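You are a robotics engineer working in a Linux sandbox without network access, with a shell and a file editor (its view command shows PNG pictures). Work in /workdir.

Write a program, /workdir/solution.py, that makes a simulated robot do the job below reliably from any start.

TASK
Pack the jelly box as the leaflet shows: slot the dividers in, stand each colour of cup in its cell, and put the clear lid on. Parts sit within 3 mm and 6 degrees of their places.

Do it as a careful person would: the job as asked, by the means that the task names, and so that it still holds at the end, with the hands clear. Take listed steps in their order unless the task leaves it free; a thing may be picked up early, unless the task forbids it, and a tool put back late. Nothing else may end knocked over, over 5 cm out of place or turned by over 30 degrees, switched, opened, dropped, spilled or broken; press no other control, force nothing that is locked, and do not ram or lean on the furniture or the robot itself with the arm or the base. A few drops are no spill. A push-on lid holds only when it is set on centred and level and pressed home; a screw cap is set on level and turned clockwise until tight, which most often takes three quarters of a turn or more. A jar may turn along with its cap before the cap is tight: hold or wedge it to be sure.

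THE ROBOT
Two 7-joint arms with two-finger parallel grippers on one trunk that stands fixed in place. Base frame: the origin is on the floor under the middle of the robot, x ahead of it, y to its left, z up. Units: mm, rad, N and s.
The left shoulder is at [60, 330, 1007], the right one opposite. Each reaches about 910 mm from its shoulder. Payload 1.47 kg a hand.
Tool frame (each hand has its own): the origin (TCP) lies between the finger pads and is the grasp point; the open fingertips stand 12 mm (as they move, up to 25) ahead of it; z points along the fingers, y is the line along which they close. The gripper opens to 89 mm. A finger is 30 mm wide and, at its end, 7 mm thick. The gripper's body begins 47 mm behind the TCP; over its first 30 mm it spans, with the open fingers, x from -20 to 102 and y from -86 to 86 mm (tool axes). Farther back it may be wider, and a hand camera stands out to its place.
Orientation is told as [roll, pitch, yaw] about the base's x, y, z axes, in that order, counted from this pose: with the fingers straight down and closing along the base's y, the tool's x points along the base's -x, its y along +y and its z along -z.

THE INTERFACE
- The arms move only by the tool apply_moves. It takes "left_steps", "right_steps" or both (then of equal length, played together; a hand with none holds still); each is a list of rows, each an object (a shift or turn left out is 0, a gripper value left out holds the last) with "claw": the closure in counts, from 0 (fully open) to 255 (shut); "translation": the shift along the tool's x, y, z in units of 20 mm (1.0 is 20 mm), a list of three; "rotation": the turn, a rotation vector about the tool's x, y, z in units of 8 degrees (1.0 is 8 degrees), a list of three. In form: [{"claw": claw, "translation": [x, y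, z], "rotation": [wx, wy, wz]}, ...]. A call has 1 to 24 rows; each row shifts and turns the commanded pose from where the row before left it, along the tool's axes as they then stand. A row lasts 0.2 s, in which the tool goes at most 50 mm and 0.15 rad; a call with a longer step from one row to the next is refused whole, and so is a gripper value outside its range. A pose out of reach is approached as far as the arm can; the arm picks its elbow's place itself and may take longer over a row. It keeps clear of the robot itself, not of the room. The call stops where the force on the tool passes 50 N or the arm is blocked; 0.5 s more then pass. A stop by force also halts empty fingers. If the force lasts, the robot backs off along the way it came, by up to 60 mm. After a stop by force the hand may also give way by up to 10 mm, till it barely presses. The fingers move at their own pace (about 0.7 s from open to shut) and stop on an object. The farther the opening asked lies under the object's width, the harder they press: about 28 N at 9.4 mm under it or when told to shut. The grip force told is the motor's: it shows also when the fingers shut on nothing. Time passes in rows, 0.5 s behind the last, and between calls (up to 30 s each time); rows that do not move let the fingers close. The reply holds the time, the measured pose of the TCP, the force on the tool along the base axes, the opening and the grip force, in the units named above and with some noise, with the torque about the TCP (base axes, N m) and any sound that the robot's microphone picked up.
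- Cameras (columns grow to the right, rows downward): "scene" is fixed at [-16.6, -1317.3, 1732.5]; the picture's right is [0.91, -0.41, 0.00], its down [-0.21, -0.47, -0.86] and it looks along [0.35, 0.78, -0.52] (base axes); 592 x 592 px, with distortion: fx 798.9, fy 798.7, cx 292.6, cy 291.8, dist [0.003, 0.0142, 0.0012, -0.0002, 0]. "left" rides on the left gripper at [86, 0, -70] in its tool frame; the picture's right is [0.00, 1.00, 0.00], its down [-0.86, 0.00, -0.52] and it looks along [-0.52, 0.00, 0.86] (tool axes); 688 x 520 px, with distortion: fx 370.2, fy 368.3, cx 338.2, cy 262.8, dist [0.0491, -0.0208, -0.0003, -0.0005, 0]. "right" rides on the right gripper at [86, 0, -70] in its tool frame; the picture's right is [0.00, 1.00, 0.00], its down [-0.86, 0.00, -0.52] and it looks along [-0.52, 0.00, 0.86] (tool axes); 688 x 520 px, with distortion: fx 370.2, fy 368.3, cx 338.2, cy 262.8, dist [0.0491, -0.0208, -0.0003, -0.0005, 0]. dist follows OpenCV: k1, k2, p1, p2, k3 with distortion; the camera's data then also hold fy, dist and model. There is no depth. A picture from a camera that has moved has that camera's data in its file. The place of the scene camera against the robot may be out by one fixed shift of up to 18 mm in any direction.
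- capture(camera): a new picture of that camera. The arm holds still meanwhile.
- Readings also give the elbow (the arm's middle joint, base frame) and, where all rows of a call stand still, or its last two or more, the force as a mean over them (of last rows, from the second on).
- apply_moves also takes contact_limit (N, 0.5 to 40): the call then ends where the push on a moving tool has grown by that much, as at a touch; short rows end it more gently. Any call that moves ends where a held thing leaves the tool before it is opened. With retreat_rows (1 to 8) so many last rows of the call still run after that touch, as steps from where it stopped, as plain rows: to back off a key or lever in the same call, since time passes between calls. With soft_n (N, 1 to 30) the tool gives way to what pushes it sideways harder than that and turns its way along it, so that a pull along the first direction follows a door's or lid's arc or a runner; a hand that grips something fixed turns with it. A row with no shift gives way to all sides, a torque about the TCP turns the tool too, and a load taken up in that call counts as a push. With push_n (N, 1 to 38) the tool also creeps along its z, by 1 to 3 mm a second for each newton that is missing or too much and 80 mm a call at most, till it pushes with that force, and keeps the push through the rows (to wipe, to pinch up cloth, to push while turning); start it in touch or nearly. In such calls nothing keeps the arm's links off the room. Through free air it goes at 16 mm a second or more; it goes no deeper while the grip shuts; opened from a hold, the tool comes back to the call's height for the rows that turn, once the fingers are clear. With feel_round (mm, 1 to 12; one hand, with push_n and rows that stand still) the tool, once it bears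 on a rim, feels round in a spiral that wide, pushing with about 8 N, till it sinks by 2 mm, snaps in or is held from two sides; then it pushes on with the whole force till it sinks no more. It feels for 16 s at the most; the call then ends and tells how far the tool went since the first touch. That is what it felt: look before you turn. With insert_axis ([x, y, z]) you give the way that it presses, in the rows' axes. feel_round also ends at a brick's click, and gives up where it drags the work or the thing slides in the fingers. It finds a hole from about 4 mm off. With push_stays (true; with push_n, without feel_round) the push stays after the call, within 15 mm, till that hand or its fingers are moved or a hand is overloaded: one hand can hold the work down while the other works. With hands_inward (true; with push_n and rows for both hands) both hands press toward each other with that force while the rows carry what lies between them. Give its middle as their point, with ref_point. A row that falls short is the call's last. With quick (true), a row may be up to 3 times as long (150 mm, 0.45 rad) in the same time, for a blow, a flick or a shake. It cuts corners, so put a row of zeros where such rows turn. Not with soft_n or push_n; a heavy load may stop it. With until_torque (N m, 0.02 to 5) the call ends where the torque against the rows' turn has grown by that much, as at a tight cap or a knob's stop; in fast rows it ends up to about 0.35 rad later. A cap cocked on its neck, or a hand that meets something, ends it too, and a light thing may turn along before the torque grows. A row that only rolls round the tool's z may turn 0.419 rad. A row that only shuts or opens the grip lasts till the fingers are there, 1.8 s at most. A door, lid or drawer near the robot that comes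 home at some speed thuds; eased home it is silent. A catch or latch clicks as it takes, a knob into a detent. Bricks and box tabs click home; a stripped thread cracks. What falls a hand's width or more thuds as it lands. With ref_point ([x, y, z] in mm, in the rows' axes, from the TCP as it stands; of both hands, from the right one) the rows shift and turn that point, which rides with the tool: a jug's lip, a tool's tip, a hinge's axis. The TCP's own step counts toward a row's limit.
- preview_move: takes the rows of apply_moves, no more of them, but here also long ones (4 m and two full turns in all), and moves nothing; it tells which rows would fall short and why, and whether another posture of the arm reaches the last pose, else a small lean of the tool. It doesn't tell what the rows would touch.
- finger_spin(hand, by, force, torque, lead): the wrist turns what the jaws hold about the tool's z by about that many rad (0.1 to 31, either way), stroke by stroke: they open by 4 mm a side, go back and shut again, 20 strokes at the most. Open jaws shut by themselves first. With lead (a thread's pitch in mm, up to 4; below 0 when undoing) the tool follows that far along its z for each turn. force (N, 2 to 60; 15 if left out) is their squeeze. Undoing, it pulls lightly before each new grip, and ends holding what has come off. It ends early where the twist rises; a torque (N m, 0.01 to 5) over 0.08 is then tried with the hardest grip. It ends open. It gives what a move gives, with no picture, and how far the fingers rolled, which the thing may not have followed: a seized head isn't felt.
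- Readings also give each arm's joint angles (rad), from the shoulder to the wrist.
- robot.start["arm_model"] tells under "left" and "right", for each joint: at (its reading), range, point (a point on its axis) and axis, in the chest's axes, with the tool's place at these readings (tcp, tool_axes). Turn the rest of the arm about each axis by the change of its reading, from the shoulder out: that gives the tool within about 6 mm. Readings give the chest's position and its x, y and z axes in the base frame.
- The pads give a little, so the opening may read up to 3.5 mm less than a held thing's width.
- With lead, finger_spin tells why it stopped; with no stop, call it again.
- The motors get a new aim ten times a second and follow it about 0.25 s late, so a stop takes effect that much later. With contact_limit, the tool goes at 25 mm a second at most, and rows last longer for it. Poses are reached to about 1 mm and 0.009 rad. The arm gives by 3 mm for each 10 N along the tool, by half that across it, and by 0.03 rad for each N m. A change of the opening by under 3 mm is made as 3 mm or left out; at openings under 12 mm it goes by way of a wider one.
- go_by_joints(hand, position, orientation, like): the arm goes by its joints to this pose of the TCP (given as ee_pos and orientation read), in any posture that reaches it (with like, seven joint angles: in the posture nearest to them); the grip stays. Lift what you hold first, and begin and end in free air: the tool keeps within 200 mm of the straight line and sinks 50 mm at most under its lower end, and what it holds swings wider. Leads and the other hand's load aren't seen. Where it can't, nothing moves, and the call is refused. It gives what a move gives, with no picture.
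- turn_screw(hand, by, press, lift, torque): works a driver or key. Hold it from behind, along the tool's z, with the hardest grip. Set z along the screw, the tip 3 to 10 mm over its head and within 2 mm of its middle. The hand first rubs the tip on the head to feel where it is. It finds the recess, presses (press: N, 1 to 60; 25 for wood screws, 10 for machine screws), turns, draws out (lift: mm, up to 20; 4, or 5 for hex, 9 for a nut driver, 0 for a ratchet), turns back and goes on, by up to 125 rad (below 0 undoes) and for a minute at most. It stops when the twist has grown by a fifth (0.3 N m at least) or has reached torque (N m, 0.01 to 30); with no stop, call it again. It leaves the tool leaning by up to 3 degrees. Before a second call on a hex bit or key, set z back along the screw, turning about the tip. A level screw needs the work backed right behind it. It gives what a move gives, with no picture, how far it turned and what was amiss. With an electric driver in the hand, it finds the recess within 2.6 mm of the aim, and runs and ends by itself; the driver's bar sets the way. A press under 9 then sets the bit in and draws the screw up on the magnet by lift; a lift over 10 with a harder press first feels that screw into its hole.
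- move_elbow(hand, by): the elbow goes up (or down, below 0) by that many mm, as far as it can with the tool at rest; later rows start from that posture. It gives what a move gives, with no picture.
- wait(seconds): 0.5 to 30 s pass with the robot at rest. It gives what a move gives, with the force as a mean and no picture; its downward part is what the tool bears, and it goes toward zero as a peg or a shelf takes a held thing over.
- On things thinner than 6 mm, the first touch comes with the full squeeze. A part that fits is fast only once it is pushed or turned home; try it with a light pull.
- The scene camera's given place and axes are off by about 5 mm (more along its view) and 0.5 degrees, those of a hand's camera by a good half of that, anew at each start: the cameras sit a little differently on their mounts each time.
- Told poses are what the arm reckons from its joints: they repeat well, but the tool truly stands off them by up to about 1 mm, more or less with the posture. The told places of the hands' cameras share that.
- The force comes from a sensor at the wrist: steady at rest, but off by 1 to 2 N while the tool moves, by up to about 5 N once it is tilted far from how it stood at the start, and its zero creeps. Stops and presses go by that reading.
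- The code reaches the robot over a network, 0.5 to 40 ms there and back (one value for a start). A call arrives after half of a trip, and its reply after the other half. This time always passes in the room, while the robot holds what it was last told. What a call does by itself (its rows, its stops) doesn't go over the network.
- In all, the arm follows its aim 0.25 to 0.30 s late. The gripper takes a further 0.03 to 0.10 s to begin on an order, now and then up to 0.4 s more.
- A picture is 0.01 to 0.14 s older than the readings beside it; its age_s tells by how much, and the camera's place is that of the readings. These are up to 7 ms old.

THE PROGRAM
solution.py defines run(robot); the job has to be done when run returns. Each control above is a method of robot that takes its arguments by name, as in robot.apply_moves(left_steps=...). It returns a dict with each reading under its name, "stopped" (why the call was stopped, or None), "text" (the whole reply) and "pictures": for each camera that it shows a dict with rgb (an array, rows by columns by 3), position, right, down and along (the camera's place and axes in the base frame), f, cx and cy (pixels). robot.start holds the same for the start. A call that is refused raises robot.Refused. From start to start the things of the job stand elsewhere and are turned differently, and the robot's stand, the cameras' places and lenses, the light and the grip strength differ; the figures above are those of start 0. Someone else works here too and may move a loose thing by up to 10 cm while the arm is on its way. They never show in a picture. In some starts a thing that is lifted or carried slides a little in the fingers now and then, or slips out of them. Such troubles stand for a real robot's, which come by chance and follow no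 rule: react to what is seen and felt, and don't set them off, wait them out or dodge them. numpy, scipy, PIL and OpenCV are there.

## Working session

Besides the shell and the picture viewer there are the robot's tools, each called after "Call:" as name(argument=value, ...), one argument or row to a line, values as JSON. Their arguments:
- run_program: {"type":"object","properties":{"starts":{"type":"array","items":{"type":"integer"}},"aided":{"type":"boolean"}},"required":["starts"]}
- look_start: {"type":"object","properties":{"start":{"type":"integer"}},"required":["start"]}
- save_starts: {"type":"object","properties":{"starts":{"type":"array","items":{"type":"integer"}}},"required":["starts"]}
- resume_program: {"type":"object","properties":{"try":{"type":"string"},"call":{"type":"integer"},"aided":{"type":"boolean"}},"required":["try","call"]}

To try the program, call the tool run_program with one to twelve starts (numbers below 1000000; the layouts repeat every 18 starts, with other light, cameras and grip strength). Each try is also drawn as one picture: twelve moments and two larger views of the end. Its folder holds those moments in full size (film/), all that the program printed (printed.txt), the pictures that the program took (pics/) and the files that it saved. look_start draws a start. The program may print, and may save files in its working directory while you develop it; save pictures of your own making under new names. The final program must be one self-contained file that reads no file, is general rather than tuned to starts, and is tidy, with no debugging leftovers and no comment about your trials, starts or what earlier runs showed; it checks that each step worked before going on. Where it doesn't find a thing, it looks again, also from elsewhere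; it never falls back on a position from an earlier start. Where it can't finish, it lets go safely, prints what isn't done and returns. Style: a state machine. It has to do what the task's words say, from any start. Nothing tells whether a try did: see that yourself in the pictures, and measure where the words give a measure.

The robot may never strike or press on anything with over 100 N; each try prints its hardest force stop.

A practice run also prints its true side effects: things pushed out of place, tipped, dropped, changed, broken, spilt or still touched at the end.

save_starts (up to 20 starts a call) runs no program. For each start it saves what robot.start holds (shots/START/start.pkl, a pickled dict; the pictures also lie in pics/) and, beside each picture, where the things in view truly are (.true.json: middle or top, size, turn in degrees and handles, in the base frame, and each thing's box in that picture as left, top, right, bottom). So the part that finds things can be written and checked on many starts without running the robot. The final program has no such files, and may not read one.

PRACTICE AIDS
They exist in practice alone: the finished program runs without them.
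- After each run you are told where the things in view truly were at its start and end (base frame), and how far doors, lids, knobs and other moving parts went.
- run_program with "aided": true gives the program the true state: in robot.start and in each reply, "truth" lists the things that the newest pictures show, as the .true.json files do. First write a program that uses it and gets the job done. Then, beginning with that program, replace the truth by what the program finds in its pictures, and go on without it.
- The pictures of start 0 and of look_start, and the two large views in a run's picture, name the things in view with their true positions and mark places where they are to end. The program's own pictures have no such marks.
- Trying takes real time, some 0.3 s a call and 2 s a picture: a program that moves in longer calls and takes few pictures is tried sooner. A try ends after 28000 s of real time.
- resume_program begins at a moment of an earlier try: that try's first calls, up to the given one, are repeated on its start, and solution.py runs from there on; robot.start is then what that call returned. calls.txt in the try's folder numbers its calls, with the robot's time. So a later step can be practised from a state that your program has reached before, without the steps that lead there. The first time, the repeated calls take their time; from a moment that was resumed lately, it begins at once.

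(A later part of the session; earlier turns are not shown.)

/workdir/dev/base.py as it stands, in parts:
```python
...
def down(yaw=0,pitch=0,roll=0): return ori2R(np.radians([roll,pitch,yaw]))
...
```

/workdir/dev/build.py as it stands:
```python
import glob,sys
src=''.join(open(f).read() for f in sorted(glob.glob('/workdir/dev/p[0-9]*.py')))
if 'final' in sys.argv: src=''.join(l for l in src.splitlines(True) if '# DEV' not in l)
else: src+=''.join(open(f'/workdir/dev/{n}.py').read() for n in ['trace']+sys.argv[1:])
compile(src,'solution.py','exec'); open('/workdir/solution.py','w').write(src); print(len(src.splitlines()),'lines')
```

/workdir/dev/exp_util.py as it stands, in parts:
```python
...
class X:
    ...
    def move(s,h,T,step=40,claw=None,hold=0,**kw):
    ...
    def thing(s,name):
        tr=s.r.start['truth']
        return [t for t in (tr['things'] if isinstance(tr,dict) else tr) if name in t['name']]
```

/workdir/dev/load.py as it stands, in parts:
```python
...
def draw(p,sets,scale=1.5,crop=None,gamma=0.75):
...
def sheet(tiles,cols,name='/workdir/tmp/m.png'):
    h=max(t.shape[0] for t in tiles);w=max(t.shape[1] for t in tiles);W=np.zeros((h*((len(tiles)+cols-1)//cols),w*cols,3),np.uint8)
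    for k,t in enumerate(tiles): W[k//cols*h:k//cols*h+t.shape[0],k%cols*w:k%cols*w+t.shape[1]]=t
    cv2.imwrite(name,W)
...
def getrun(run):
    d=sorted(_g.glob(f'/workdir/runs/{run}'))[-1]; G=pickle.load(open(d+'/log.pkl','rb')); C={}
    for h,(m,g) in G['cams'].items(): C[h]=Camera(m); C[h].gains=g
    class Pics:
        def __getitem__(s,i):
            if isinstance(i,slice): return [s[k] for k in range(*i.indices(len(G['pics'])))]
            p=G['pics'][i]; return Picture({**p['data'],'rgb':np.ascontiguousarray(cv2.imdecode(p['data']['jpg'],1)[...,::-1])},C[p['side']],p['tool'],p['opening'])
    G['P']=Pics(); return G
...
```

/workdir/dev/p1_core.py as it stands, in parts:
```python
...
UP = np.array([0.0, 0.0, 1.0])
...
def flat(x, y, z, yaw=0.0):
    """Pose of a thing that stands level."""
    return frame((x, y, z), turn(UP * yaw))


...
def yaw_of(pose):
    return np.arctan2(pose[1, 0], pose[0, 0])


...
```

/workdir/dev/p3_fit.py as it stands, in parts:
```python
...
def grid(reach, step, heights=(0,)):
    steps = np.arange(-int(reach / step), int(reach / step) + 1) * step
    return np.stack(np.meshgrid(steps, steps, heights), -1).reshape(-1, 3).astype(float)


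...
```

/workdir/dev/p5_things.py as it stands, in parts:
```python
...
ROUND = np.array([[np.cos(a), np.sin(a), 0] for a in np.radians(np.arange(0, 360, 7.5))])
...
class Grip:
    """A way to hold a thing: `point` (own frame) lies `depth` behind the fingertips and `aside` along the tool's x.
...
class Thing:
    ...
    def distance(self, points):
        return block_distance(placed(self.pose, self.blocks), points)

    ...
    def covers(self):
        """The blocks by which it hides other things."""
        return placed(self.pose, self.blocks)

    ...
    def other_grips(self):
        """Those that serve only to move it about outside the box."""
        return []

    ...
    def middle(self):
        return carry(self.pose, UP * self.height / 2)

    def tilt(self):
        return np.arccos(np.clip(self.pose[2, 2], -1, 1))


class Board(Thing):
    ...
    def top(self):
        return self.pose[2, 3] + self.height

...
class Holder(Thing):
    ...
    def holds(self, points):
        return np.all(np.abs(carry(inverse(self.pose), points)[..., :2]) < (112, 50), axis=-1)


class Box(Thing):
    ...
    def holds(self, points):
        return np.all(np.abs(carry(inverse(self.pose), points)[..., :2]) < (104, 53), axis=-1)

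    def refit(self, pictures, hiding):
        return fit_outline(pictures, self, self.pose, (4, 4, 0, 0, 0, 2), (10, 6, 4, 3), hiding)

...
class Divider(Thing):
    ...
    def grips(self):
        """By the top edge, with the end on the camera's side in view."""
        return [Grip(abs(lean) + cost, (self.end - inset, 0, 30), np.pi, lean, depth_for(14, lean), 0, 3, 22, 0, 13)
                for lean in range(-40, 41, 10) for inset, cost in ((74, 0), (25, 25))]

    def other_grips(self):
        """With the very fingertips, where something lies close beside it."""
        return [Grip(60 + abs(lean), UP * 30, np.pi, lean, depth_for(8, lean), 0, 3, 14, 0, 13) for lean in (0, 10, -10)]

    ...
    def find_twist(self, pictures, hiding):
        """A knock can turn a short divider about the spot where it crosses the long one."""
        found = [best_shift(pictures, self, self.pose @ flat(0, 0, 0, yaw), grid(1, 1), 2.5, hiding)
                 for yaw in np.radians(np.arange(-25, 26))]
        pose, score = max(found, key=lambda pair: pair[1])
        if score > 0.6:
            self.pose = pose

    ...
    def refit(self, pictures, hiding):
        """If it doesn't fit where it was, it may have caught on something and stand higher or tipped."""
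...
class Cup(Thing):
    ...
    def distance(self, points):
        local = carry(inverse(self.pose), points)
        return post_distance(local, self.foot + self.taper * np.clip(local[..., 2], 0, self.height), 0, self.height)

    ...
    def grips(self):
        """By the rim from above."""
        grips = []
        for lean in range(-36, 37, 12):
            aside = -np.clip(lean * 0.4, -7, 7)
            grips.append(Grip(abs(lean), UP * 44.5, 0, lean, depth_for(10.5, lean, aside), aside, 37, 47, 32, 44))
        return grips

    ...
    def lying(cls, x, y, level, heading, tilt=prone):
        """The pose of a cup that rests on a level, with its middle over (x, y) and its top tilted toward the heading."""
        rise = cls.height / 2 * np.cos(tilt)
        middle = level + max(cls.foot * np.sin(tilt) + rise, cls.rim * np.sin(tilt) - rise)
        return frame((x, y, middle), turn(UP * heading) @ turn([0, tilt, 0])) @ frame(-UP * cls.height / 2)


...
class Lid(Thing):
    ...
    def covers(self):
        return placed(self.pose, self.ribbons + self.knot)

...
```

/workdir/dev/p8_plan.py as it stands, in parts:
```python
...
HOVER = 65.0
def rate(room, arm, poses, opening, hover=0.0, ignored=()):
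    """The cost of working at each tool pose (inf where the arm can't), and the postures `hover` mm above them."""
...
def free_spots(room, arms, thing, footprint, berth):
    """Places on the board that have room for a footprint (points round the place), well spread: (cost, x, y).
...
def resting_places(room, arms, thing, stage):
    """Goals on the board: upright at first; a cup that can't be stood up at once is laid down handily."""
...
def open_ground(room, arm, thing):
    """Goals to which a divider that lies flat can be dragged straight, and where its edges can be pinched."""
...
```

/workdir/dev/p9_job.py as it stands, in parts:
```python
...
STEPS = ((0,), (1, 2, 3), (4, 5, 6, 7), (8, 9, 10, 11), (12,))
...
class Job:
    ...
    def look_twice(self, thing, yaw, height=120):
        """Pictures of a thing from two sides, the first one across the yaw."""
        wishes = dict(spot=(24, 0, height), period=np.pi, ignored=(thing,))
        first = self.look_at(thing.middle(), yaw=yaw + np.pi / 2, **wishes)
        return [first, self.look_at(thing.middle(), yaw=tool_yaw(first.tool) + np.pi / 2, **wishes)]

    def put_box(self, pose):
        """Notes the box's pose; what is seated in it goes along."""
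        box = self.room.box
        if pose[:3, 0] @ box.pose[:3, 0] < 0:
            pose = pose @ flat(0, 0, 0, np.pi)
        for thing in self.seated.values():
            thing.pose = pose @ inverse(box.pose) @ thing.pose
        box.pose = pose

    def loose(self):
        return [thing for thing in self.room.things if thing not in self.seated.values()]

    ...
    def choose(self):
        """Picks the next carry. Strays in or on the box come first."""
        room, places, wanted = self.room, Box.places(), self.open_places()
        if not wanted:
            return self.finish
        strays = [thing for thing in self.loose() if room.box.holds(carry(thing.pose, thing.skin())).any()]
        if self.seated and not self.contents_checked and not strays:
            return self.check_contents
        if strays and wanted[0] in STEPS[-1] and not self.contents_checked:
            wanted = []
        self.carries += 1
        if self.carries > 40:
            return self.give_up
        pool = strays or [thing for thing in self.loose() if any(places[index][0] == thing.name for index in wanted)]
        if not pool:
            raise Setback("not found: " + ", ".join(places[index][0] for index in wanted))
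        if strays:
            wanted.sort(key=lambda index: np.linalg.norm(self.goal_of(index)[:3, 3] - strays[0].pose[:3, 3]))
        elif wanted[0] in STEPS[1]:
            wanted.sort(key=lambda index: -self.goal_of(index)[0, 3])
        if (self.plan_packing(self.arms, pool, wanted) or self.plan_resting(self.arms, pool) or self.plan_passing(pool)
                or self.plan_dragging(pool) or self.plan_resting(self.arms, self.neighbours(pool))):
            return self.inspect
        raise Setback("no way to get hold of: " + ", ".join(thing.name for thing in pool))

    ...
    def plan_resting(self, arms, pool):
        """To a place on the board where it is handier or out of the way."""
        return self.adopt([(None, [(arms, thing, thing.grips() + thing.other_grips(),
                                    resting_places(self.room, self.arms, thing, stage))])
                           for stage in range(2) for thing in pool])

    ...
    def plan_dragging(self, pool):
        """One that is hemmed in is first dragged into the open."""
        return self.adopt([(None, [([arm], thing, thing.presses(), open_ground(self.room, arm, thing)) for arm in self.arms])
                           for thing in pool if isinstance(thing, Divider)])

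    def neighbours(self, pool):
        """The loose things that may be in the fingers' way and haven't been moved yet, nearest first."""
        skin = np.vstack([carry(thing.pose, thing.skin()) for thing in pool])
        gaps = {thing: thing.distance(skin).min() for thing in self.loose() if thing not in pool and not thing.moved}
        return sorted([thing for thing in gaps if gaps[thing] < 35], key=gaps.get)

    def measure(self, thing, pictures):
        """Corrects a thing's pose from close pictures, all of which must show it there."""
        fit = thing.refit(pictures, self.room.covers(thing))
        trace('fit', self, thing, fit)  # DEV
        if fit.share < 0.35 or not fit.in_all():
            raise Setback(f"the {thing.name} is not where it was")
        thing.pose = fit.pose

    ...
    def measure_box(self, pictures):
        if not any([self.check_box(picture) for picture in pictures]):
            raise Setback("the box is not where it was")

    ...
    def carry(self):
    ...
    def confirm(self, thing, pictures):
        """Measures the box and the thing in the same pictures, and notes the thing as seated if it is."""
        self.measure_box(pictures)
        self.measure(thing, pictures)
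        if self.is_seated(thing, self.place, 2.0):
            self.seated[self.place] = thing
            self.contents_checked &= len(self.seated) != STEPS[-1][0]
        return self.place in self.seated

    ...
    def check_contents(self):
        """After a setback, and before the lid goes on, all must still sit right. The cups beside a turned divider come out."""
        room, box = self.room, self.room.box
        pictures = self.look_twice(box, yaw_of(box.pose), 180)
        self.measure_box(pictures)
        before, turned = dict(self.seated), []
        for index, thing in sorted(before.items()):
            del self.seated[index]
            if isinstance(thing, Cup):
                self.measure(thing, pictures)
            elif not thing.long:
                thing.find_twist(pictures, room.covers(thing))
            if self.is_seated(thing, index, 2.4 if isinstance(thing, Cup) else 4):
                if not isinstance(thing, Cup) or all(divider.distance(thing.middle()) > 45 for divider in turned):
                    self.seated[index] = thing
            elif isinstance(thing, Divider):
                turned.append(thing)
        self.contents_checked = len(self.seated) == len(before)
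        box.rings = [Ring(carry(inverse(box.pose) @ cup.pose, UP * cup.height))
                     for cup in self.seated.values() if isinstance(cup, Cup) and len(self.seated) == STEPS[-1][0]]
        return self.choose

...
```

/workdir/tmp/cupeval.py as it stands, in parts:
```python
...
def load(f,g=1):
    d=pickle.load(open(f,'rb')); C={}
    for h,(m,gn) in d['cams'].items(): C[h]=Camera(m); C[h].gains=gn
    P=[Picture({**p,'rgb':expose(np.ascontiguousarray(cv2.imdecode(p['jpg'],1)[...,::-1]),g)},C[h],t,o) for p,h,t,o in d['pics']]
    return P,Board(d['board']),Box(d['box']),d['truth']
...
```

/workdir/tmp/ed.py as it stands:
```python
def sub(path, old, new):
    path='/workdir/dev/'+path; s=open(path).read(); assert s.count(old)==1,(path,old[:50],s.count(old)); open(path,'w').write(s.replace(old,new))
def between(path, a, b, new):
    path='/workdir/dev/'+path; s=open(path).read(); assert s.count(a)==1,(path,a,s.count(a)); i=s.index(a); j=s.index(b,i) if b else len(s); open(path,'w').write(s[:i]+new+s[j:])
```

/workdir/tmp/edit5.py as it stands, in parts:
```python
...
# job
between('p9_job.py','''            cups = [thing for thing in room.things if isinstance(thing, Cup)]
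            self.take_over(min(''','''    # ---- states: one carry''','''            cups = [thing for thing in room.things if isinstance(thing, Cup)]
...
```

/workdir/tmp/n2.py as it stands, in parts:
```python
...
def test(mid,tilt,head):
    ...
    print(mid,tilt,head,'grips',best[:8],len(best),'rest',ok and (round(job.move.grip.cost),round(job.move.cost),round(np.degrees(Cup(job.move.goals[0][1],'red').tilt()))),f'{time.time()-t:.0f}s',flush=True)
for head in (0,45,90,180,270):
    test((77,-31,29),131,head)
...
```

```bash
cd /workdir; cat > tmp/edit6.py <<'EOF'
exec(open('/workdir/tmp/ed.py').read())
between('p8_plan.py','def resting_places(','def open_ground(','''def resting_places(room, arms, thing, stage):
    """Goals on the board, the choicest at stage 0."""
    if isinstance(thing, Cup):
        return cup_places(room, arms, thing, stage)
    goals = []
    for yaw in yaw_of(room.board.pose) + np.array([0, np.pi / 2]):
        footprint = carry(flat(0, 0, 0, yaw), grid(1, 1 / 3) * thing.blocks[0][1])
        spots = free_spots(room, arms, thing, footprint, (30, 10)[stage])
        goals += [(cost, flat(x, y, room.board.top(), yaw)) for cost, x, y in spots]
    return goals


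def cup_places(room, arms, cup, stage):
    """Upright at first; else laid down so that it can be stood up next; out of the box, even upside down."""
    level, spots = room.board.top(), free_spots(room, arms, cup, ROUND[::6] * (24, 36)[stage], 30)
    if not stage or not spots:
        return [(cost, flat(x, y, level)) for cost, x, y in spots]
    laid = [(cost, Cup.lying(x, y, level, heading)) for cost, x, y in spots for heading in np.radians(np.arange(0, 360, 30))]
    righting = cup.other_grips()[0]
    poses = [pose @ righting.pose for _, pose in laid]
    costs = np.min([rate(room, arm, poses, righting.wide, HOVER, (cup,))[0] for arm in arms], axis=0)
    goals = [(cost + more, pose) for (cost, pose), more in zip(laid, costs) if np.isfinite(more)]
    return goals + [(cost + 200, Cup.lying(x, y, level, 0, np.pi)) for cost, x, y in spots if room.box.holds(cup.middle())]


''')
EOF
cat tmp/ed.py; python3 tmp/edit6.py; grep -n "def open_ground" -B4 -A3 dev/p8_plan.py
python3 - <<'EOF'
s=open('/workdir/tmp/n2.py').read()
s=s[:s.index("for head in (0,45")]+'''
for head in (0,90,180,270,45):
    c=np.array([np.cos(np.radians(head)),np.sin(np.radians(head))])
    test((*(np.array([75.7,-25.2])-c*5).round(1),33),131,head)
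    test((*(np.array([25.2,-25.2])-c*5).round(1),33),131,head)
test((75.7,-25.2,27),180,0)
test((25.2,-25.2,27),180,0)
'''
open('/workdir/tmp/n2.py','w').write(s)
EOF
timeout 550 python3 tmp/n2.py
```

```text
def sub(path, old, new):
    path='/workdir/dev/'+path; s=open(path).read(); assert s.count(old)==1,(path,old[:50],s.count(old)); open(path,'w').write(s.replace(old,new))
def between(path, a, b, new):
    path='/workdir/dev/'+path; s=open(path).read(); assert s.count(a)==1,(path,a,s.count(a)); i=s.index(a); j=s.index(b,i) if b else len(s); open(path,'w').write(s[:i]+new+s[j:])
158-    goals = [(cost + more, pose) for (cost, pose), more in zip(laid, costs) if np.isfinite(more)]
159-    return goals + [(cost + 200, Cup.lying(x, y, level, 0, np.pi)) for cost, x, y in spots if room.box.holds(cup.middle())]
160-
161-
162:def open_ground(room, arm, thing):
163-    """Goals to which a divider that lies flat can be dragged straight, and where its edges can be pinched."""
164-    if abs(thing.pose[2, 1]) < 0.95:
165-        return []
[('long divider', [0.0, -0.0, 19.0]), ('short divider', [-50.0, 0.0, 19.0]), ('short divider', [-0.0, 0.0, 19.0]), ('short divider', [50.0, 0.0, 19.0]), ('purple cup', [-76.0, 26.0, 26.0]), ('green cup', [-26.0, 26.0, 27.0]), ('orange cup', [26.0, 24.0, 27.0]), ('red cup', [75.0, 26.0, 27.0]), ('orange cup', [-26.0, -26.0, 26.0]), ('lid', [-257.0, 118.0, 27.0]), ('green cup', [194.0, -63.0, 7.0]), ('red cup', [81.0, -86.0, 16.0])]
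(np.float64(70.7), np.float64(-25.2), 33) 131 0 grips [] 0 rest False 6s
(np.float64(20.2), np.float64(-25.2), 33) 131 0 grips [] 0 rest False 7s
(np.float64(75.7), np.float64(-30.2), 33) 131 90 grips [125, 125] 2 rest (125, 348, 180) 4s
(np.float64(25.2), np.float64(-30.2), 33) 131 90 grips [] 0 rest False 6s
(np.float64(80.7), np.float64(-25.2), 33) 131 180 grips [125, 125] 2 rest (125, 352, 180) 4s
(np.float64(30.2), np.float64(-25.2), 33) 131 180 grips [] 0 rest False 6s
(np.float64(75.7), np.float64(-20.2), 33) 131 270 grips [] 0 rest False 6s
(np.float64(25.2), np.float64(-20.2), 33) 131 270 grips [] 0 rest False 6s
(np.float64(72.2), np.float64(-28.7), 33) 131 45 grips [120, 120, 125, 120, 120, 125] 6 rest (125, 345, 180) 9s
(np.float64(21.7), np.float64(-28.7), 33) 131 45 grips [] 0 rest False 6s
(75.7, -25.2, 27) 180 0 grips [120, 120] 2 rest (120, 351, 180) 10s
(25.2, -25.2, 27) 180 0 grips [] 0 rest False 24s
```

```bash
cd /workdir; cat > tmp/edit6.py <<'EOF'
exec(open('/workdir/tmp/ed.py').read())
between('p5_things.py','        for lean, z, width, cost in ((68, 40, 37, 40)','        return grips\n\n    def refit(self, pictures, hiding):\n        if self.tilt() < 0.3','''        for lean, z, width, cost in ((68, 40, 37, 40), (58, 40, 37, 42), (48, 40, 37, 52), (84, 36, 37, 60),
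                                     (104, 20, 35, 70), (120, 14, 33, 80), (135, 14, 33, 90), (148, 12, 32, 110),
                                     (135, 8, 31, 115), (135, 3, 30, 135), (165, 3, 30, 140)):
            wide = width + (10 if z > 3 else 7)
            for sign in (1, -1):
                for depth, aside, extra in ((10, 0, 0), (9, 7, 5), (9, -7, 5), (7, 0, 10)):
                    grips.append(Grip(cost + extra, UP * z, 0, sign * lean, depth, aside, width, wide, width - 5, wide - 1))
''')
EOF
python3 tmp/edit6.py; timeout 550 python3 tmp/n2.py
```

```text
[('long divider', [0.0, -0.0, 19.0]), ('short divider', [-50.0, 0.0, 19.0]), ('short divider', [-0.0, 0.0, 19.0]), ('short divider', [50.0, 0.0, 19.0]), ('purple cup', [-76.0, 26.0, 26.0]), ('green cup', [-26.0, 26.0, 27.0]), ('orange cup', [26.0, 24.0, 27.0]), ('red cup', [75.0, 26.0, 27.0]), ('orange cup', [-26.0, -26.0, 26.0]), ('lid', [-257.0, 118.0, 27.0]), ('green cup', [194.0, -63.0, 7.0]), ('red cup', [81.0, -86.0, 16.0])]
(np.float64(70.7), np.float64(-25.2), 33) 131 0 grips [140, 145, 140, 145] 4 rest (145, 365, 180) 7s
(np.float64(20.2), np.float64(-25.2), 33) 131 0 grips [] 0 rest False 8s
(np.float64(75.7), np.float64(-30.2), 33) 131 90 grips [125, 125, 135, 140, 140, 145, 135, 140] 15 rest (125, 348, 180) 16s
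(np.float64(25.2), np.float64(-30.2), 33) 131 90 grips [135, 140, 145, 135, 140, 145, 150, 150] 8 rest (140, 357, 180) 11s
(np.float64(80.7), np.float64(-25.2), 33) 131 180 grips [125, 125, 135, 140, 140, 145, 135, 140] 14 rest (125, 352, 180) 18s
(np.float64(30.2), np.float64(-25.2), 33) 131 180 grips [140, 140] 2 rest (140, 368, 180) 5s
(np.float64(75.7), np.float64(-20.2), 33) 131 270 grips [140, 140, 145, 140, 140, 145] 6 rest (140, 358, 180) 9s
(np.float64(25.2), np.float64(-20.2), 33) 131 270 grips [145, 145] 2 rest (145, 365, 180) 5s
(np.float64(72.2), np.float64(-28.7), 33) 131 45 grips [120, 120, 125, 120, 120, 125, 135, 140] 22 rest (125, 345, 180) 27s
(np.float64(21.7), np.float64(-28.7), 33) 131 45 grips [] 0 rest False 8s
(75.7, -25.2, 27) 180 0 grips [120, 120, 135, 140, 145, 135, 140, 145] 16 rest (120, 351, 180) 30s
(25.2, -25.2, 27) 180 0 grips [140, 145, 140, 145, 145, 150, 145, 150] 8 rest (140, 356, 180) 21s
```

```bash
cd /workdir; python3 dev/build.py drop2
```

```text
2325 lines
```

Call:
run_program(
  starts=[39,44],
  aided=true,
)

```text
start 39: the program ran to its end; ended at 1999 s after 1478 calls; force stops 0; side effects: none; picture: runs/020_start39/film.png
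truly, at the start (base frame, mm): blue gift box base middle [439.0, 53.0, 784.0], turned -36.0 degrees; long divider middle [399.0, -195.0, 789.0], turned -90.0 degrees; short divider middle [435.0, -135.0, 789.0], turned -90.0 degrees; short divider middle [435.0, -255.0, 789.0], turned -90.0 degrees; short divider middle [471.0, -195.0, 789.0], turned -90.0 degrees; red jelly cup middle [625.0, 397.0, 792.0], turned -143.0 degrees; orange jelly cup middle [510.0, 364.0, 792.0], turned 34.0 degrees; green jelly cup middle [319.0, 214.0, 777.0], turned -87.0 degrees; purple jelly cup middle [446.0, 258.0, 792.0], turned -44.0 degrees; red jelly cup middle [376.0, 366.0, 792.0], turned 14.0 degrees; orange jelly cup middle [608.0, 243.0, 792.0], turned -22.0 degrees; green jelly cup middle [379.0, 274.0, 792.0], turned -79.0 degrees; purple jelly cup middle [612.0, 312.0, 792.0], turned 32.0 degrees; clear lid middle [578.0, -195.0, 808.0], turned -90.0 degrees; gift with a red bow middle [760.0, 357.0, 859.0], turned -89.0 degrees; brown work board middle [505.0, 60.0, 764.0], turned -90.0 degrees
truly, at the end (base frame, mm): blue gift box base middle [439.0, 54.0, 784.0], turned -35.0 degrees; long divider middle [439.0, 54.0, 788.0], turned 145.0 degrees; short divider middle [398.0, 83.0, 788.0], turned -125.0 degrees; short divider middle [439.0, 54.0, 788.0], turned -125.0 degrees; short divider middle [481.0, 24.0, 788.0], turned -125.0 degrees; red jelly cup middle [516.0, 33.0, 796.0], turned -148.0 degrees; orange jelly cup middle [475.0, 60.0, 796.0], turned 16.0 degrees; green jelly cup middle [433.0, 90.0, 796.0], turned -152.0 degrees; purple jelly cup middle [485.0, -10.0, 796.0], turned -74.0 degrees; red jelly cup middle [362.0, 79.0, 796.0], turned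 -57.0 degrees; orange jelly cup middle [402.0, 49.0, 796.0], turned 63.0 degrees; green jelly cup middle [445.0, 18.0, 796.0], turned 20.0 degrees; purple jelly cup middle [392.0, 118.0, 796.0], turned 72.0 degrees; clear lid middle [438.0, 54.0, 812.0], turned 145.0 degrees
drop purple cup 0.75
setback: the purple cup has slipped out of the fingers
drop red cup 1.0
setback: the red cup has slipped out of the fingers
drop orange cup 0.75
setback: the orange cup has slipped out of the fingers
drop orange cup 1.0
setback: the orange cup has slipped out of the fingers
drop lid 0.6
setback: the lid has slipped out of the fingers
The box is packed and the lid is on.

start 44: the program ran to its end; ended at 1463 s after 1035 calls; force stops 0; side effects: none; picture: runs/020_start44/film.png
truly, at the start (base frame, mm): blue gift box base middle [575.0, 60.0, 784.0], turned -90.0 degrees; long divider middle [449.0, -195.0, 789.0], turned -90.0 degrees; short divider middle [485.0, -135.0, 789.0], turned -90.0 degrees; short divider middle [485.0, -255.0, 789.0], turned -90.0 degrees; short divider middle [521.0, -195.0, 789.0], turned -90.0 degrees; red jelly cup middle [550.0, 378.0, 792.0], turned -73.0 degrees; orange jelly cup middle [457.0, -46.0, 792.0], turned 167.0 degrees; green jelly cup middle [414.0, 282.0, 792.0], turned -109.0 degrees; purple jelly cup middle [433.0, 355.0, 792.0], turned 156.0 degrees; red jelly cup middle [596.0, 218.0, 792.0], turned 74.0 degrees; orange jelly cup middle [648.0, 394.0, 792.0], turned -97.0 degrees; green jelly cup middle [505.0, 264.0, 792.0], turned 73.0 degrees; purple jelly cup middle [460.0, 92.0, 792.0], turned 41.0 degrees; clear lid middle [628.0, -195.0, 808.0], turned -90.0 degrees; divider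 holder middle [485.0, -195.0, 777.0], turned -90.0 degrees; brown work board middle [555.0, 60.0, 764.0], turned -90.0 degrees
truly, at the end (base frame, mm): blue gift box base middle [575.0, 60.0, 784.0], turned -90.0 degrees; long divider middle [576.0, 60.0, 788.0], turned -90.0 degrees; short divider middle [576.0, 60.0, 788.0], turned 0.0 degrees; short divider middle [576.0, 10.0, 788.0], turned 0.0 degrees; short divider middle [576.0, 110.0, 788.0], turned 13.0 degrees; red jelly cup middle [550.0, 378.0, 792.0], turned -73.0 degrees; orange jelly cup middle [551.0, 85.0, 796.0], turned -133.0 degrees; green jelly cup middle [414.0, 282.0, 792.0], turned -109.0 degrees; purple jelly cup middle [551.0, -16.0, 796.0], turned 171.0 degrees; red jelly cup middle [548.0, 128.0, 799.0], turned -59.0 degrees; orange jelly cup middle [648.0, 394.0, 792.0], turned -97.0 degrees; green jelly cup middle [550.0, 36.0, 796.0], turned 14.0 degrees; purple jelly cup middle [485.0, -13.0, 786.0], turned -90.0 degrees; clear lid middle [628.0, -195.0, 808.0], turned -90.0 degrees
drop purple cup 0.6
setback: the purple cup has slipped out of the fingers
drop red cup 0.75
setback: the red cup has slipped out of the fingers
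setback: no way to get hold of: red cup
setback: no way to get hold of: red cup
setback: no way to get hold of: red cup
setback: no way to get hold of: red cup
Not done: red cup, red cup, orange cup, green cup, purple cup, lid
```

```bash
cd /workdir; ls runs | tail -4; awk '/DROP red/{f=1} f' runs/020_start44/log.txt | cut -c1-230 | head -90
```

```text
019_start39
019_start44
020_start39
020_start44
797 DROP red cup 0.75 [562.7 155.4 894.7]
799 DIP red cup 32.30 0.10
799 SETBACK the red cup has slipped out of the fingers 
799 == recover p119 cpu92
800 == survey p119 cpu92
888 == recognise p143 cpu93
888 box [np.float64(0.83), np.float64(0.83)]
888 [('gre', 0, 1.0), ('red', 0, 1.0), ('ora', 0, 1.0)]
888 [('pur', 0, 0.51)]
888 [('red', 0, 0.69), ('red', 84, 0.57), ('red', 84, 0.47), ('red', 0, 0.42), ('red', 0, 0.41)]
888 world lon[ 0.3 -0.   0.4] sho[-0.7 -0.5  0.2] sho[ 0.6 -0.8 -1.1] sho[ 0.1 -0.2  0.9] pur[ 0.1 -1.1 -0.8] gre[ 0.8 -0.9 -0.5] ora[-0.3 -0.1 -0.8] lid[ 0.1 -0.3  0.1] gre[-1.  -1.   0.2] red[ 1.  -1.   0.2] ora[-1.   1.   0.2]
888 == look_closer p143 cpu123
935 closer red cup [539.  122.  796.2] 0.82 err[-0.3  0.3 -1.7] tilt 42/43
966 closer purple cup [482.  -13.  792.2] 0.78 err[ 2.   0.1 -2.5] tilt 86/84
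966 == choose p147 cpu161
966 SETBACK no way to get hold of: red cup 
966 == recover p147 cpu169
966 == survey p147 cpu169
1061 == recognise p171 cpu171
1061 box [np.float64(0.83), np.float64(0.83)]
1061 [('red', 0, 1.0), ('gre', 0, 1.0), ('ora', 0, 1.0)]
1061 [('pur', 84, 0.52)]
1061 [('red', 0, 0.72), ('red', 84, 0.52), ('red', 84, 0.51), ('red', 0, 0.42), ('red', 0, 0.41), ('red', 0, 0.35)]
1061 world lon[0.2 0.2 0.4] sho[-0.8 -0.3  0.2] sho[ 0.5 -0.6 -1.1] sho[0.1 0.  0.9] pur[ 0.1 -0.9 -0.8] gre[ 0.8 -0.7 -0.5] ora[-0.3  0.1 -0.8] lid[ 0.2 -0.3 -0.1] red[ 1.  -1.   0.2] gre[-1.  -1.   0.2] ora[2.  1.  0.2]
1061 == look_closer p171 cpu198
1095 closer red cup [539.  125.  796.2] 0.69 err[-0.4  0.3 -0.7] tilt 44/43
1124 closer purple cup [491.  -13.  785.2] 0.81 err[ 1.4 -0.  -2.3] tilt 84/84
1124 == choose p175 cpu229
1124 SETBACK no way to get hold of: red cup 
1124 == recover p175 cpu235
1124 == survey p175 cpu235
1214 == recognise p197 cpu237
1214 box [np.float64(0.83), np.float64(0.83)]
1214 [('red', 0, 1.0), ('gre', 0, 1.0), ('ora', 0, 1.0)]
1214 [('pur', 84, 0.61)]
1214 [('red', 0, 0.65), ('red', 84, 0.46), ('red', 84, 0.44), ('red', 0, 0.38), ('red', 0, 0.36), ('red', 0, 0.32)]
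1214 world lon[0.2 0.5 0.4] sho[-0.8 -0.   0.2] sho[ 0.5 -0.4 -1.1] sho[0.1 0.3 0.9] pur[ 0.  -0.6 -0.8] gre[ 0.7 -0.4 -0.5] ora[-0.3  0.4 -0.8] lid[ 0.4 -0.2 -1.3] red[ 1.  -1.   0.2] gre[ 2.  -1.   0.2] ora[-1.   1.   0.2] pur[ 
1214 == look_closer p197 cpu260
1247 closer red cup [536.  122.  796.2] 0.66 err[-0.1 -0.3 -0.5] tilt 43/43
1247 == choose p199 cpu278
1247 SETBACK no way to get hold of: red cup 
1247 == recover p199 cpu283
1247 == survey p199 cpu283
1360 == recognise p223 cpu284
1360 box [np.float64(0.82), np.float64(0.82)]
1360 [('red', 0, 1.0), ('gre', 0, 1.0)]
1360 [('pur', 0, 0.5)]
1360 [('ora', 0, 1.0), ('ora', 0, 0.39), ('ora', 0, 0.39), ('ora', 0, 0.39), ('ora', 0, 0.35), ('ora', 0, 0.3)]
1360 [('red', 0, 0.69), ('red', 84, 0.58), ('red', 84, 0.5), ('red', 0, 0.42), ('red', 0, 0.41)]
1360 world lon[0.5 0.1 0.4] sho[-0.5 -0.4  0.2] sho[ 0.7 -0.7 -1.1] sho[ 0.4 -0.1  0.9] pur[ 0.3 -1.  -0.8] gre[ 1.  -0.8 -0.5] ora[-0.1  0.  -0.8] lid[ 0.1 -0.3  0.3] red[ 1.  -1.   0.2] gre[-1.  -1.   0.2] ora[2.  1.  0.2]
1360 == look_closer p223 cpu318
1407 closer red cup [539.  122.  796.2] 0.80 err[-0.4  0.8 -0.9] tilt 44/43
1438 closer purple cup [482.  -13.  792.2] 0.81 err[ 1.9 -0.3 -3.1] tilt 86/84
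1438 == choose p227 cpu354
1438 SETBACK no way to get hold of: red cup 
1438 == give_up p227 cpu360
```

```bash
cd /workdir; cat > tmp/n3.py <<'EOF'
exec(open('/workdir/dev/load.py').read())
G=getrun('020_start44')
sheet([draw(G['P'][i],[],2,(170,60,520,340)) for i in (143,144)],2)
for t in G['pics'][144]['truth']: print(t)
EOF
python3 tmp/n3.py; python3 dev/brief.py 020_start39 | cut -c1-200 | tail -50
```

```text
{'name': 'blue gift box base', 'centre': [575.0, 60.0, 784.0], 'size': [222.0, 120.0, 30.0], 'yaw': -90.0, 'tilt': 0, 'foot_top_z': [769.0, 799.0]}
{'name': 'long divider', 'centre': [576.0, 60.0, 788.0], 'size': [201.0, 3.0, 30.0], 'yaw': -90.0, 'tilt': 0, 'foot_top_z': [773.0, 803.0]}
{'name': 'short divider', 'centre': [576.0, 60.0, 788.0], 'size': [99.0, 3.0, 30.0], 'yaw': 0.0, 'tilt': 0, 'foot_top_z': [773.0, 803.0]}
{'name': 'short divider', 'centre': [576.0, 10.0, 788.0], 'size': [99.0, 3.0, 30.0], 'yaw': 0.0, 'tilt': 1, 'foot_top_z': [773.0, 803.0]}
{'name': 'short divider', 'centre': [576.0, 110.0, 788.0], 'size': [99.0, 3.0, 30.0], 'yaw': 13.0, 'tilt': 0, 'foot_top_z': [773.0, 803.0]}
{'name': 'red jelly cup', 'centre': [550.0, 378.0, 792.0], 'size': [37.0, 37.0, 46.0], 'yaw': -73.0, 'tilt': 0, 'foot_top_z': [769.0, 815.0]}
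{'name': 'orange jelly cup', 'centre': [551.0, 85.0, 796.0], 'size': [37.0, 37.0, 46.0], 'yaw': -133.0, 'tilt': 0, 'foot_top_z': [773.0, 819.0]}
{'name': 'green jelly cup', 'centre': [414.0, 282.0, 792.0], 'size': [37.0, 37.0, 46.0], 'yaw': -109.0, 'tilt': 0, 'foot_top_z': [769.0, 815.0]}
{'name': 'purple jelly cup', 'centre': [551.0, -16.0, 796.0], 'size': [37.0, 37.0, 46.0], 'yaw': 171.0, 'tilt': 0, 'foot_top_z': [773.0, 819.0]}
{'name': 'red jelly cup', 'centre': [548.0, 128.0, 799.0], 'size': [37.0, 37.0, 46.0], 'yaw': -59.0, 'tilt': 43, 'foot_top_z': [768.0, 831.0]}
{'name': 'orange jelly cup', 'centre': [648.0, 394.0, 792.0], 'size': [37.0, 37.0, 46.0], 'yaw': -97.0, 'tilt': 0, 'foot_top_z': [769.0, 815.0]}
{'name': 'green jelly cup', 'centre': [550.0, 36.0, 796.0], 'size': [37.0, 37.0, 46.0], 'yaw': 14.0, 'tilt': 0, 'foot_top_z': [773.0, 819.0]}
{'name': 'purple jelly cup', 'centre': [485.0, -13.0, 786.0], 'size': [37.0, 37.0, 46.0], 'yaw': -90.0, 'tilt': 84, 'foot_top_z': [762.0, 810.0]}
{'name': 'clear lid', 'centre': [628.0, -195.0, 808.0], 'size': [216.0, 114.0, 78.0], 'yaw': -90.0, 'tilt': 0, 'foot_top_z': [769.0, 847.0]}
{'name': 'brown work board', 'centre': [555.0, 60.0, 764.0], 'size': [750.0, 290.0, 9.0], 'yaw': -90.0, 'tilt': 0, 'foot_top_z': [760.0, 769.0]}
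{'name': 'leaflet', 'centre': [833.0, 43.0, 893.0], 'size': [420.0, 193.0, 265.0], 'yaw': -90.0, 'tilt': 0, 'foot_top_z': [760.0, 1025.0]}
# 020_start39 1994 == finish p294 cpu283
157 world 12 []
252 lond l c0/9 o2 d-0 seat[0.7, -0.0, -0.6]
314 shod l c0/10 o2 d-1 seat[0.5, -0.2, -0.5]
378 shod l c0/11 o2 d-0 seat[0.3, 0.5, 0.3]
439 shod l c0/9 o2 slid[1.0, -0.0, -1.3]3.0 HERR[-0.1, 0.4, 3.4] HERR[0.3, 0.3, 3.4] d3 seat[0.5, -0.1, 0.8]
502 purc l c0/11 o36 DIP(32.40,0.00)
  !! lift 510 SETBACK the purple cup has slipped out of the fingers 
593 world 13 []
634 purc r c0/12 o36 d-0 seat[0.8, 0.2, -0.6] CHECK_CONTENTS
700 shod l c0/10 o2 slid[3.2, -0.0, -0.2]0.5 HERR[-2.5, -2.3, -0.1] slid[-3.6, -0.0, -0.0]0.0 d0 seat[0.0, -0.1, 0.2]
770 shod l c0/11 o2 d-0 seat[-0.2, 0.0, 0.8] CHECK_CONTENTS
847 grec l c0/12 o36 d0 seat[-0.2, 0.4, -0.6]
903 orac l c0/12 o36 d-0 seat[1.3, 0.1, -0.8]
958 redc l c0/12 o36 DIP(32.40,0.10)
  !! lift 968 SETBACK the red cup has slipped out of the fingers 
1061 world 13 []
 CHECK_CONTENTS
1158 redc l c12/26 o36 d0 seat[0.6, 0.6, -0.4]
1211 orac l c0/15 o36 DIP(31.60,0.00)
  !! lift 1218 SETBACK the orange cup has slipped out of the fingers 
1296 world 13 []
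 CHECK_CONTENTS
1367 purc l c0/16 o36 d0 seat[0.1, 0.3, -0.6]
1442 grec r c40/52 o36 d-2
1502 grec l c0/14 o36 d0 seat[1.0, -0.4, -0.2]
1567 orac l c40/53 o36 d0
1613 orac l c0/16 o36 DIP(32.40,0.10)
  !! lift 1620 SETBACK the orange cup has slipped out of the fingers 
1696 world 13 []
 CHECK_CONTENTS
1756 lidl r c0/7 o40 DIP(29.60,0.20)
  !! lift 1763 SETBACK the lid has slipped out of the fingers 
1852 world 13 []
1902 lidl l c0/13 o40 d1 CHECK_CONTENTS
1956 lidl l c0/8 o40 d-0 seat[-0.7, -0.2, -1.6]
```

View /workdir/tmp/m.png

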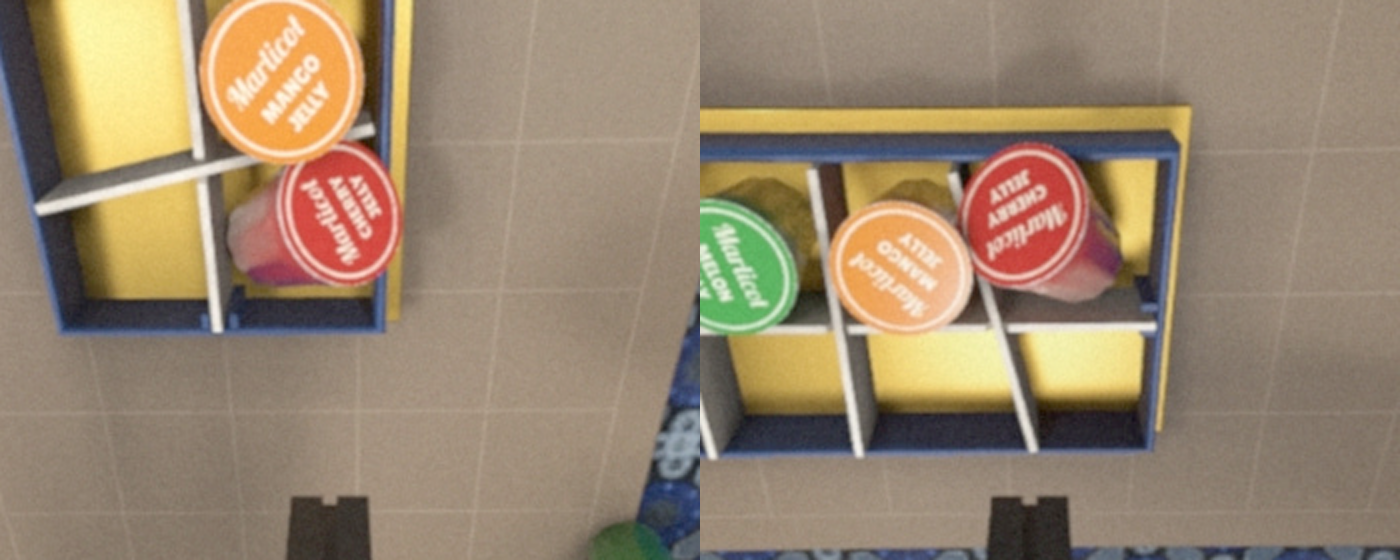

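```bash
cd /workdir; cat > tmp/edit6.py <<'EOF'
exec(open('/workdir/tmp/ed.py').read())
between('p9_job.py','    def neighbours(self, pool):','    def measure(self, thing, pictures):','''    def plan_clearing(self, pool):
        """Moves what may be in the fingers' way, nearest first: loose things, once each, and what is packed round a stray."""
        skin = np.vstack([carry(thing.pose, thing.skin()) for thing in pool])
        gaps = {thing: thing.distance(skin).min() for thing in self.room.things}
        near = [thing for thing in self.loose() if thing not in pool and not thing.moved and gaps[thing] < 35]
        if self.room.box.holds(skin).any():
            near += [thing for index, thing in self.seated.items() if index not in STEPS[0] or len(self.seated) == 1]
        if not self.plan_resting(self.arms, sorted(near, key=lambda thing: gaps[thing] + 8 * isinstance(thing, Divider))):
            return False
        self.seated = {index: thing for index, thing in self.seated.items() if thing is not self.move.thing}
        return True

    def find_twists(self, pictures):
        for thing in self.room.things:
            if thing.name == "short divider" and thing.tilt() < 0.1 and self.room.box.holds(thing.middle()):
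                thing.find_twist(pictures, self.room.covers(thing))

''')
sub('p9_job.py','or self.plan_dragging(pool) or self.plan_resting(self.arms, self.neighbours(pool))):','or self.plan_dragging(pool) or self.plan_clearing(pool)):')
sub('p9_job.py','''        if isinstance(thing, Cup):
            fit = thing.refit(self.views, room.covers(thing))
''','''        if room.box.holds(thing.middle()):
            self.find_twists(self.views)
        if isinstance(thing, Cup):
            fit = thing.refit(self.views, room.covers(thing))
''')
sub('p9_job.py','''        self.measure_box(pictures)
        before, turned''','''        self.measure_box(pictures)
        self.find_twists(pictures)
        before, turned''')
sub('p9_job.py','''            elif not thing.long:
                thing.find_twist(pictures, room.covers(thing))
''','')
sub('p9_job.py','''        room, box = self.room, self.room.box
        pictures = self.look_twice(box''','''        box = self.room.box
        pictures = self.look_twice(box''')
sub('p9_job.py','self.carries > 40','self.carries > 60')
EOF
python3 tmp/edit6.py; sed -n '/def check_contents/,/return self.choose/p' dev/p9_job.py; awk '/DROP purple/{f=1} f' runs/020_start39/log.txt | cut -c1-200 | sed -n 1,75p
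```

```text
    def check_contents(self):
        """After a setback, and before the lid goes on, all must still sit right. The cups beside a turned divider come out."""
        box = self.room.box
        pictures = self.look_twice(box, yaw_of(box.pose), 180)
        self.measure_box(pictures)
        self.find_twists(pictures)
        before, turned = dict(self.seated), []
        for index, thing in sorted(before.items()):
            del self.seated[index]
            if isinstance(thing, Cup):
                self.measure(thing, pictures)
            if self.is_seated(thing, index, 2.4 if isinstance(thing, Cup) else 4):
                if not isinstance(thing, Cup) or all(divider.distance(thing.middle()) > 45 for divider in turned):
                    self.seated[index] = thing
            elif isinstance(thing, Divider):
                turned.append(thing)
        self.contents_checked = len(self.seated) == len(before)
        box.rings = [Ring(carry(inverse(box.pose) @ cup.pose, UP * cup.height))
                     for cup in self.seated.values() if isinstance(cup, Cup) and len(self.seated) == STEPS[-1][0]]
        return self.choose
507 DROP purple cup 0.75 [494.4  62.4 900.6]
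510 DIP purple cup 32.40 0.00
510 SETBACK the purple cup has slipped out of the fingers 
510 == recover p73 cpu75
511 == survey p73 cpu75
593 == recognise p95 cpu77
593 box [np.float64(0.85), np.float64(0.85)]
593 [('ora', 0, 1.0), ('red', 0, 1.0), ('red', 0, 1.0), ('gre', 0, 1.0), ('ora', 0, 0.99), ('pur', 0, 0.98), ('pur', 0, 0.84)]
593 [('gre', 84, 0.86), ('gre', 0, 0.42), ('gre', 0, 0.34), ('gre', 0, 0.33)]
593 world lon[-0.2 -0.6 -0.3] sho[-0.3 -2.1 -0.1] sho[ 0.6 -1.6  0.6] sho[ 0.2 -1.6  1.1] lid[-1.  -2.  -0.2] ora[ 0.  -1.   0.3] red[ 1.  -2.   0.3] red[ 1.  -1.   0.3] gre[ 1.  -2.   0.3] ora[-1.  -
593 == look_closer p95 cpu96
593 == choose p95 cpu96
593 == inspect p95 cpu96
620 fit purple cup p96 [108 141] [144 144] moved [-0.7  0.1 -1.1] [0. 0. 0.] err[ 0.3 -0.9 -0.8] tilt 0/0
620 seat purple cup [ 42.5 -55.9  -1.1] [0. 0.]
620 == grasp p97 cpu97
623 fit purple cup p97 [105 137 133] [144 144 144] moved [0.1 0.1 0.5] [0. 0. 0.] err[ 0.4 -0.7 -0.3] tilt 0/0
634 grip purple cup right cost 0 12 [-0.4 -0.3 -0.3] 36.40 9.50 
634 == lift p98 cpu97
637 == carry p98 cpu97
640 held purple cup p98 [86] [86] moved [0.  0.2 0.4] [0. 0. 0.] err[ 0.1 -0.5 -0. ] tilt 0/0
640 fit box p98 [97] [141] moved [ 2.1 -0.4 -0. ] [ 0.   0.  -0.2] err[-1.1  0.5  0.3] tilt 0/0 yaw-0.3
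640 == align p99 cpu98
643 held purple cup p99 [85] [86] moved [-0.   0.  -0.1] [0. 0. 0.] err[ 0.4 -0.9  0. ] tilt 0/0
643 fit box p99 [89] [127] moved [-0.2 -0.1 -0. ] [0. 0. 0.] err[-0.8  0.4  0.3] tilt 0/0 yaw-0.2
643 == set_down p100 cpu98
647 leg 20 [ 0.1 -0.2]
649 leg 5 [ 0.2 -0.3]
654 down -0.10 [ 0.2 -0.2] [ -0.2  -0.5   2.8  70.  -30.    0. ]
654 == let_go p100 cpu98
658 == verify p100 cpu98
665 fit box p101 [111] [169] moved [-1.1 -0.   0. ] [0.  0.  0.1] err[ 0.  -0.1  0.3] tilt 0/0 yaw-0.1
665 fit box p101 [85] [131] moved [0.5 0.5 0. ] [ 0.  0. -0.] err[-0.7 -0.3  0.3] tilt 0/0 yaw-0.1
665 fit purple cup p101 [132 142] [144 144] moved [-0.2 -0.6 -0.6] [0. 0. 0.] err[-0.1 -1.1 -0.3] tilt 0/0
665 seat purple cup [ 0.8  0.2 -0.6] [0. 0.]
665 == choose p102 cpu99
665 == check_contents p102 cpu99
672 fit box p103 [266] [294] moved [-0.7 -0.4  0. ] [ 0.  0. -0.] err[ 0.1 -0.4  0.3] tilt 0/0 yaw-0.2
672 fit box p103 [141] [183] moved [1.1 0.4 0. ] [0.  0.  0.1] err[-1.  -0.1  0.3] tilt 0/0 yaw-0.1
672 seat long divider [ 0.7 -0.  -0.6] [0.1 0.1]
672 seat short divider [-0.3  1.3  0.3] [14.1  0.1]
672 seat short divider [ 0.7  1.2 -0.5] [12.1  0.5]
672 seat short divider [0.7 1.3 0.8] [0.  0.4]
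672 fit purple cup p103 [128  29] [144  48] moved [ 0.7 -0.2  0.2] [0. 0. 0.] err[ 0.  -1.4 -0.1] tilt 0/0
672 seat purple cup [ 0.   0.4 -0.4] [0. 0.]
672 == choose p104 cpu99
672 == inspect p104 cpu100
687 fit short divider p105 [60 54] [60 54] moved [-1.4 -1.2  0.6] [-0.  -0.1 -0.3] err[-0.5 -0.3  0.4] tilt 0/0 yaw0.5
687 seat short divider [-0.9  0.3  0.1] [12.4  0.4]
687 == grasp p106 cpu101
689 fit short divider p106 [60 54 53] [60 54 54] moved [-0.1 -0.1 -0.1] [-0. -0.  0.] err[-0.4 -0.2  0.3] tilt 0/0 yaw0.5
700 grip short divider left cost 0 10 [ 0.3  0.5 -0.2] 2.30 24.90 
700 == lift p107 cpu101
703 == carry p107 cpu101
707 held short divider p107 [30] [30] moved [ 3.2 -0.  -0.2] [0.  0.5 0. ] err[-2.5 -2.3 -0.1] tilt 1/0 yaw-0.2
707 fit box p107 [226] [235] moved [-0.3 -0.8  0. ] [0.  0.  0.1] err[-0.3  0.4  0.3] tilt 0/0 yaw0.0
707 == align p108 cpu101
709 held short divider p108 [30] [30] moved [-3.6 -0.  -0. ] [0. 0. 0.] err[ 0.1  0.2 -0.5] tilt 1/1 yaw0.3
709 fit box p108 [219] [229] moved [ 0.1 -0.   0. ] [0. 0. 0.] err[-0.4  0.4  0.3] tilt 0/0 yaw0.1
712 held short divider p109 [30] [30] moved [ 1.2 -0.   1.1] [ 0.  -2.5 -0. ] err[-1.3 -0.5  0.7] tilt 3/1 yaw-0.1
712 fit box p109 [196] [207] moved [0.2 0.3 0. ] [0.  0.  0.1] err[-0.7  0.3  0.3] tilt 0/0 yaw0.1
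715 held short divider p110 [30] [30] moved [-1.3 -0.  -0.8] [0. 2. 0.] err[-0.2  0.4 -0.2] tilt 2/2 yaw0.3
715 fit box p110 [221] [237] moved [-0.1 -0.3  0. ] [0. 0. 0.] err[-0.5  0.4  0.3] tilt 0/0 yaw0.2
717 held short divider p111 [30] [30] moved [ 1.2 -0.   0.6] [-0.  -1.5  0. ] err[-0.6 -0.9  0.5] tilt 2/0 yaw-0.2
717 fit box p111 [187] [206] moved [-0.3  0.2  0. ] [ 0.   0.  -0.1] err[-0.3  0.   0.3] tilt 0/0 yaw0.1
717 == set_down p112 cpu101
721 leg 46 [ 0.6 -0.2]
722 leg 37 [0.8 0.4]
724 leg 32 [-0.2 -0.1]
725 leg 28 [-0.1 -0.3]
726 leg 24 [ 0.2 -0.5]
727 leg 20 [-0.4  0. ]
729 leg 16 [0.4 1.1]
730 leg 5 [-0.1 -0.2]
738 down 0.40 [0.5 0. ] [  -0.3    0.3    4.  -230.   200.   -50. ]
```

```bash
cd /workdir; python3 dev/build.py drop2
```

```text
2337 lines
```

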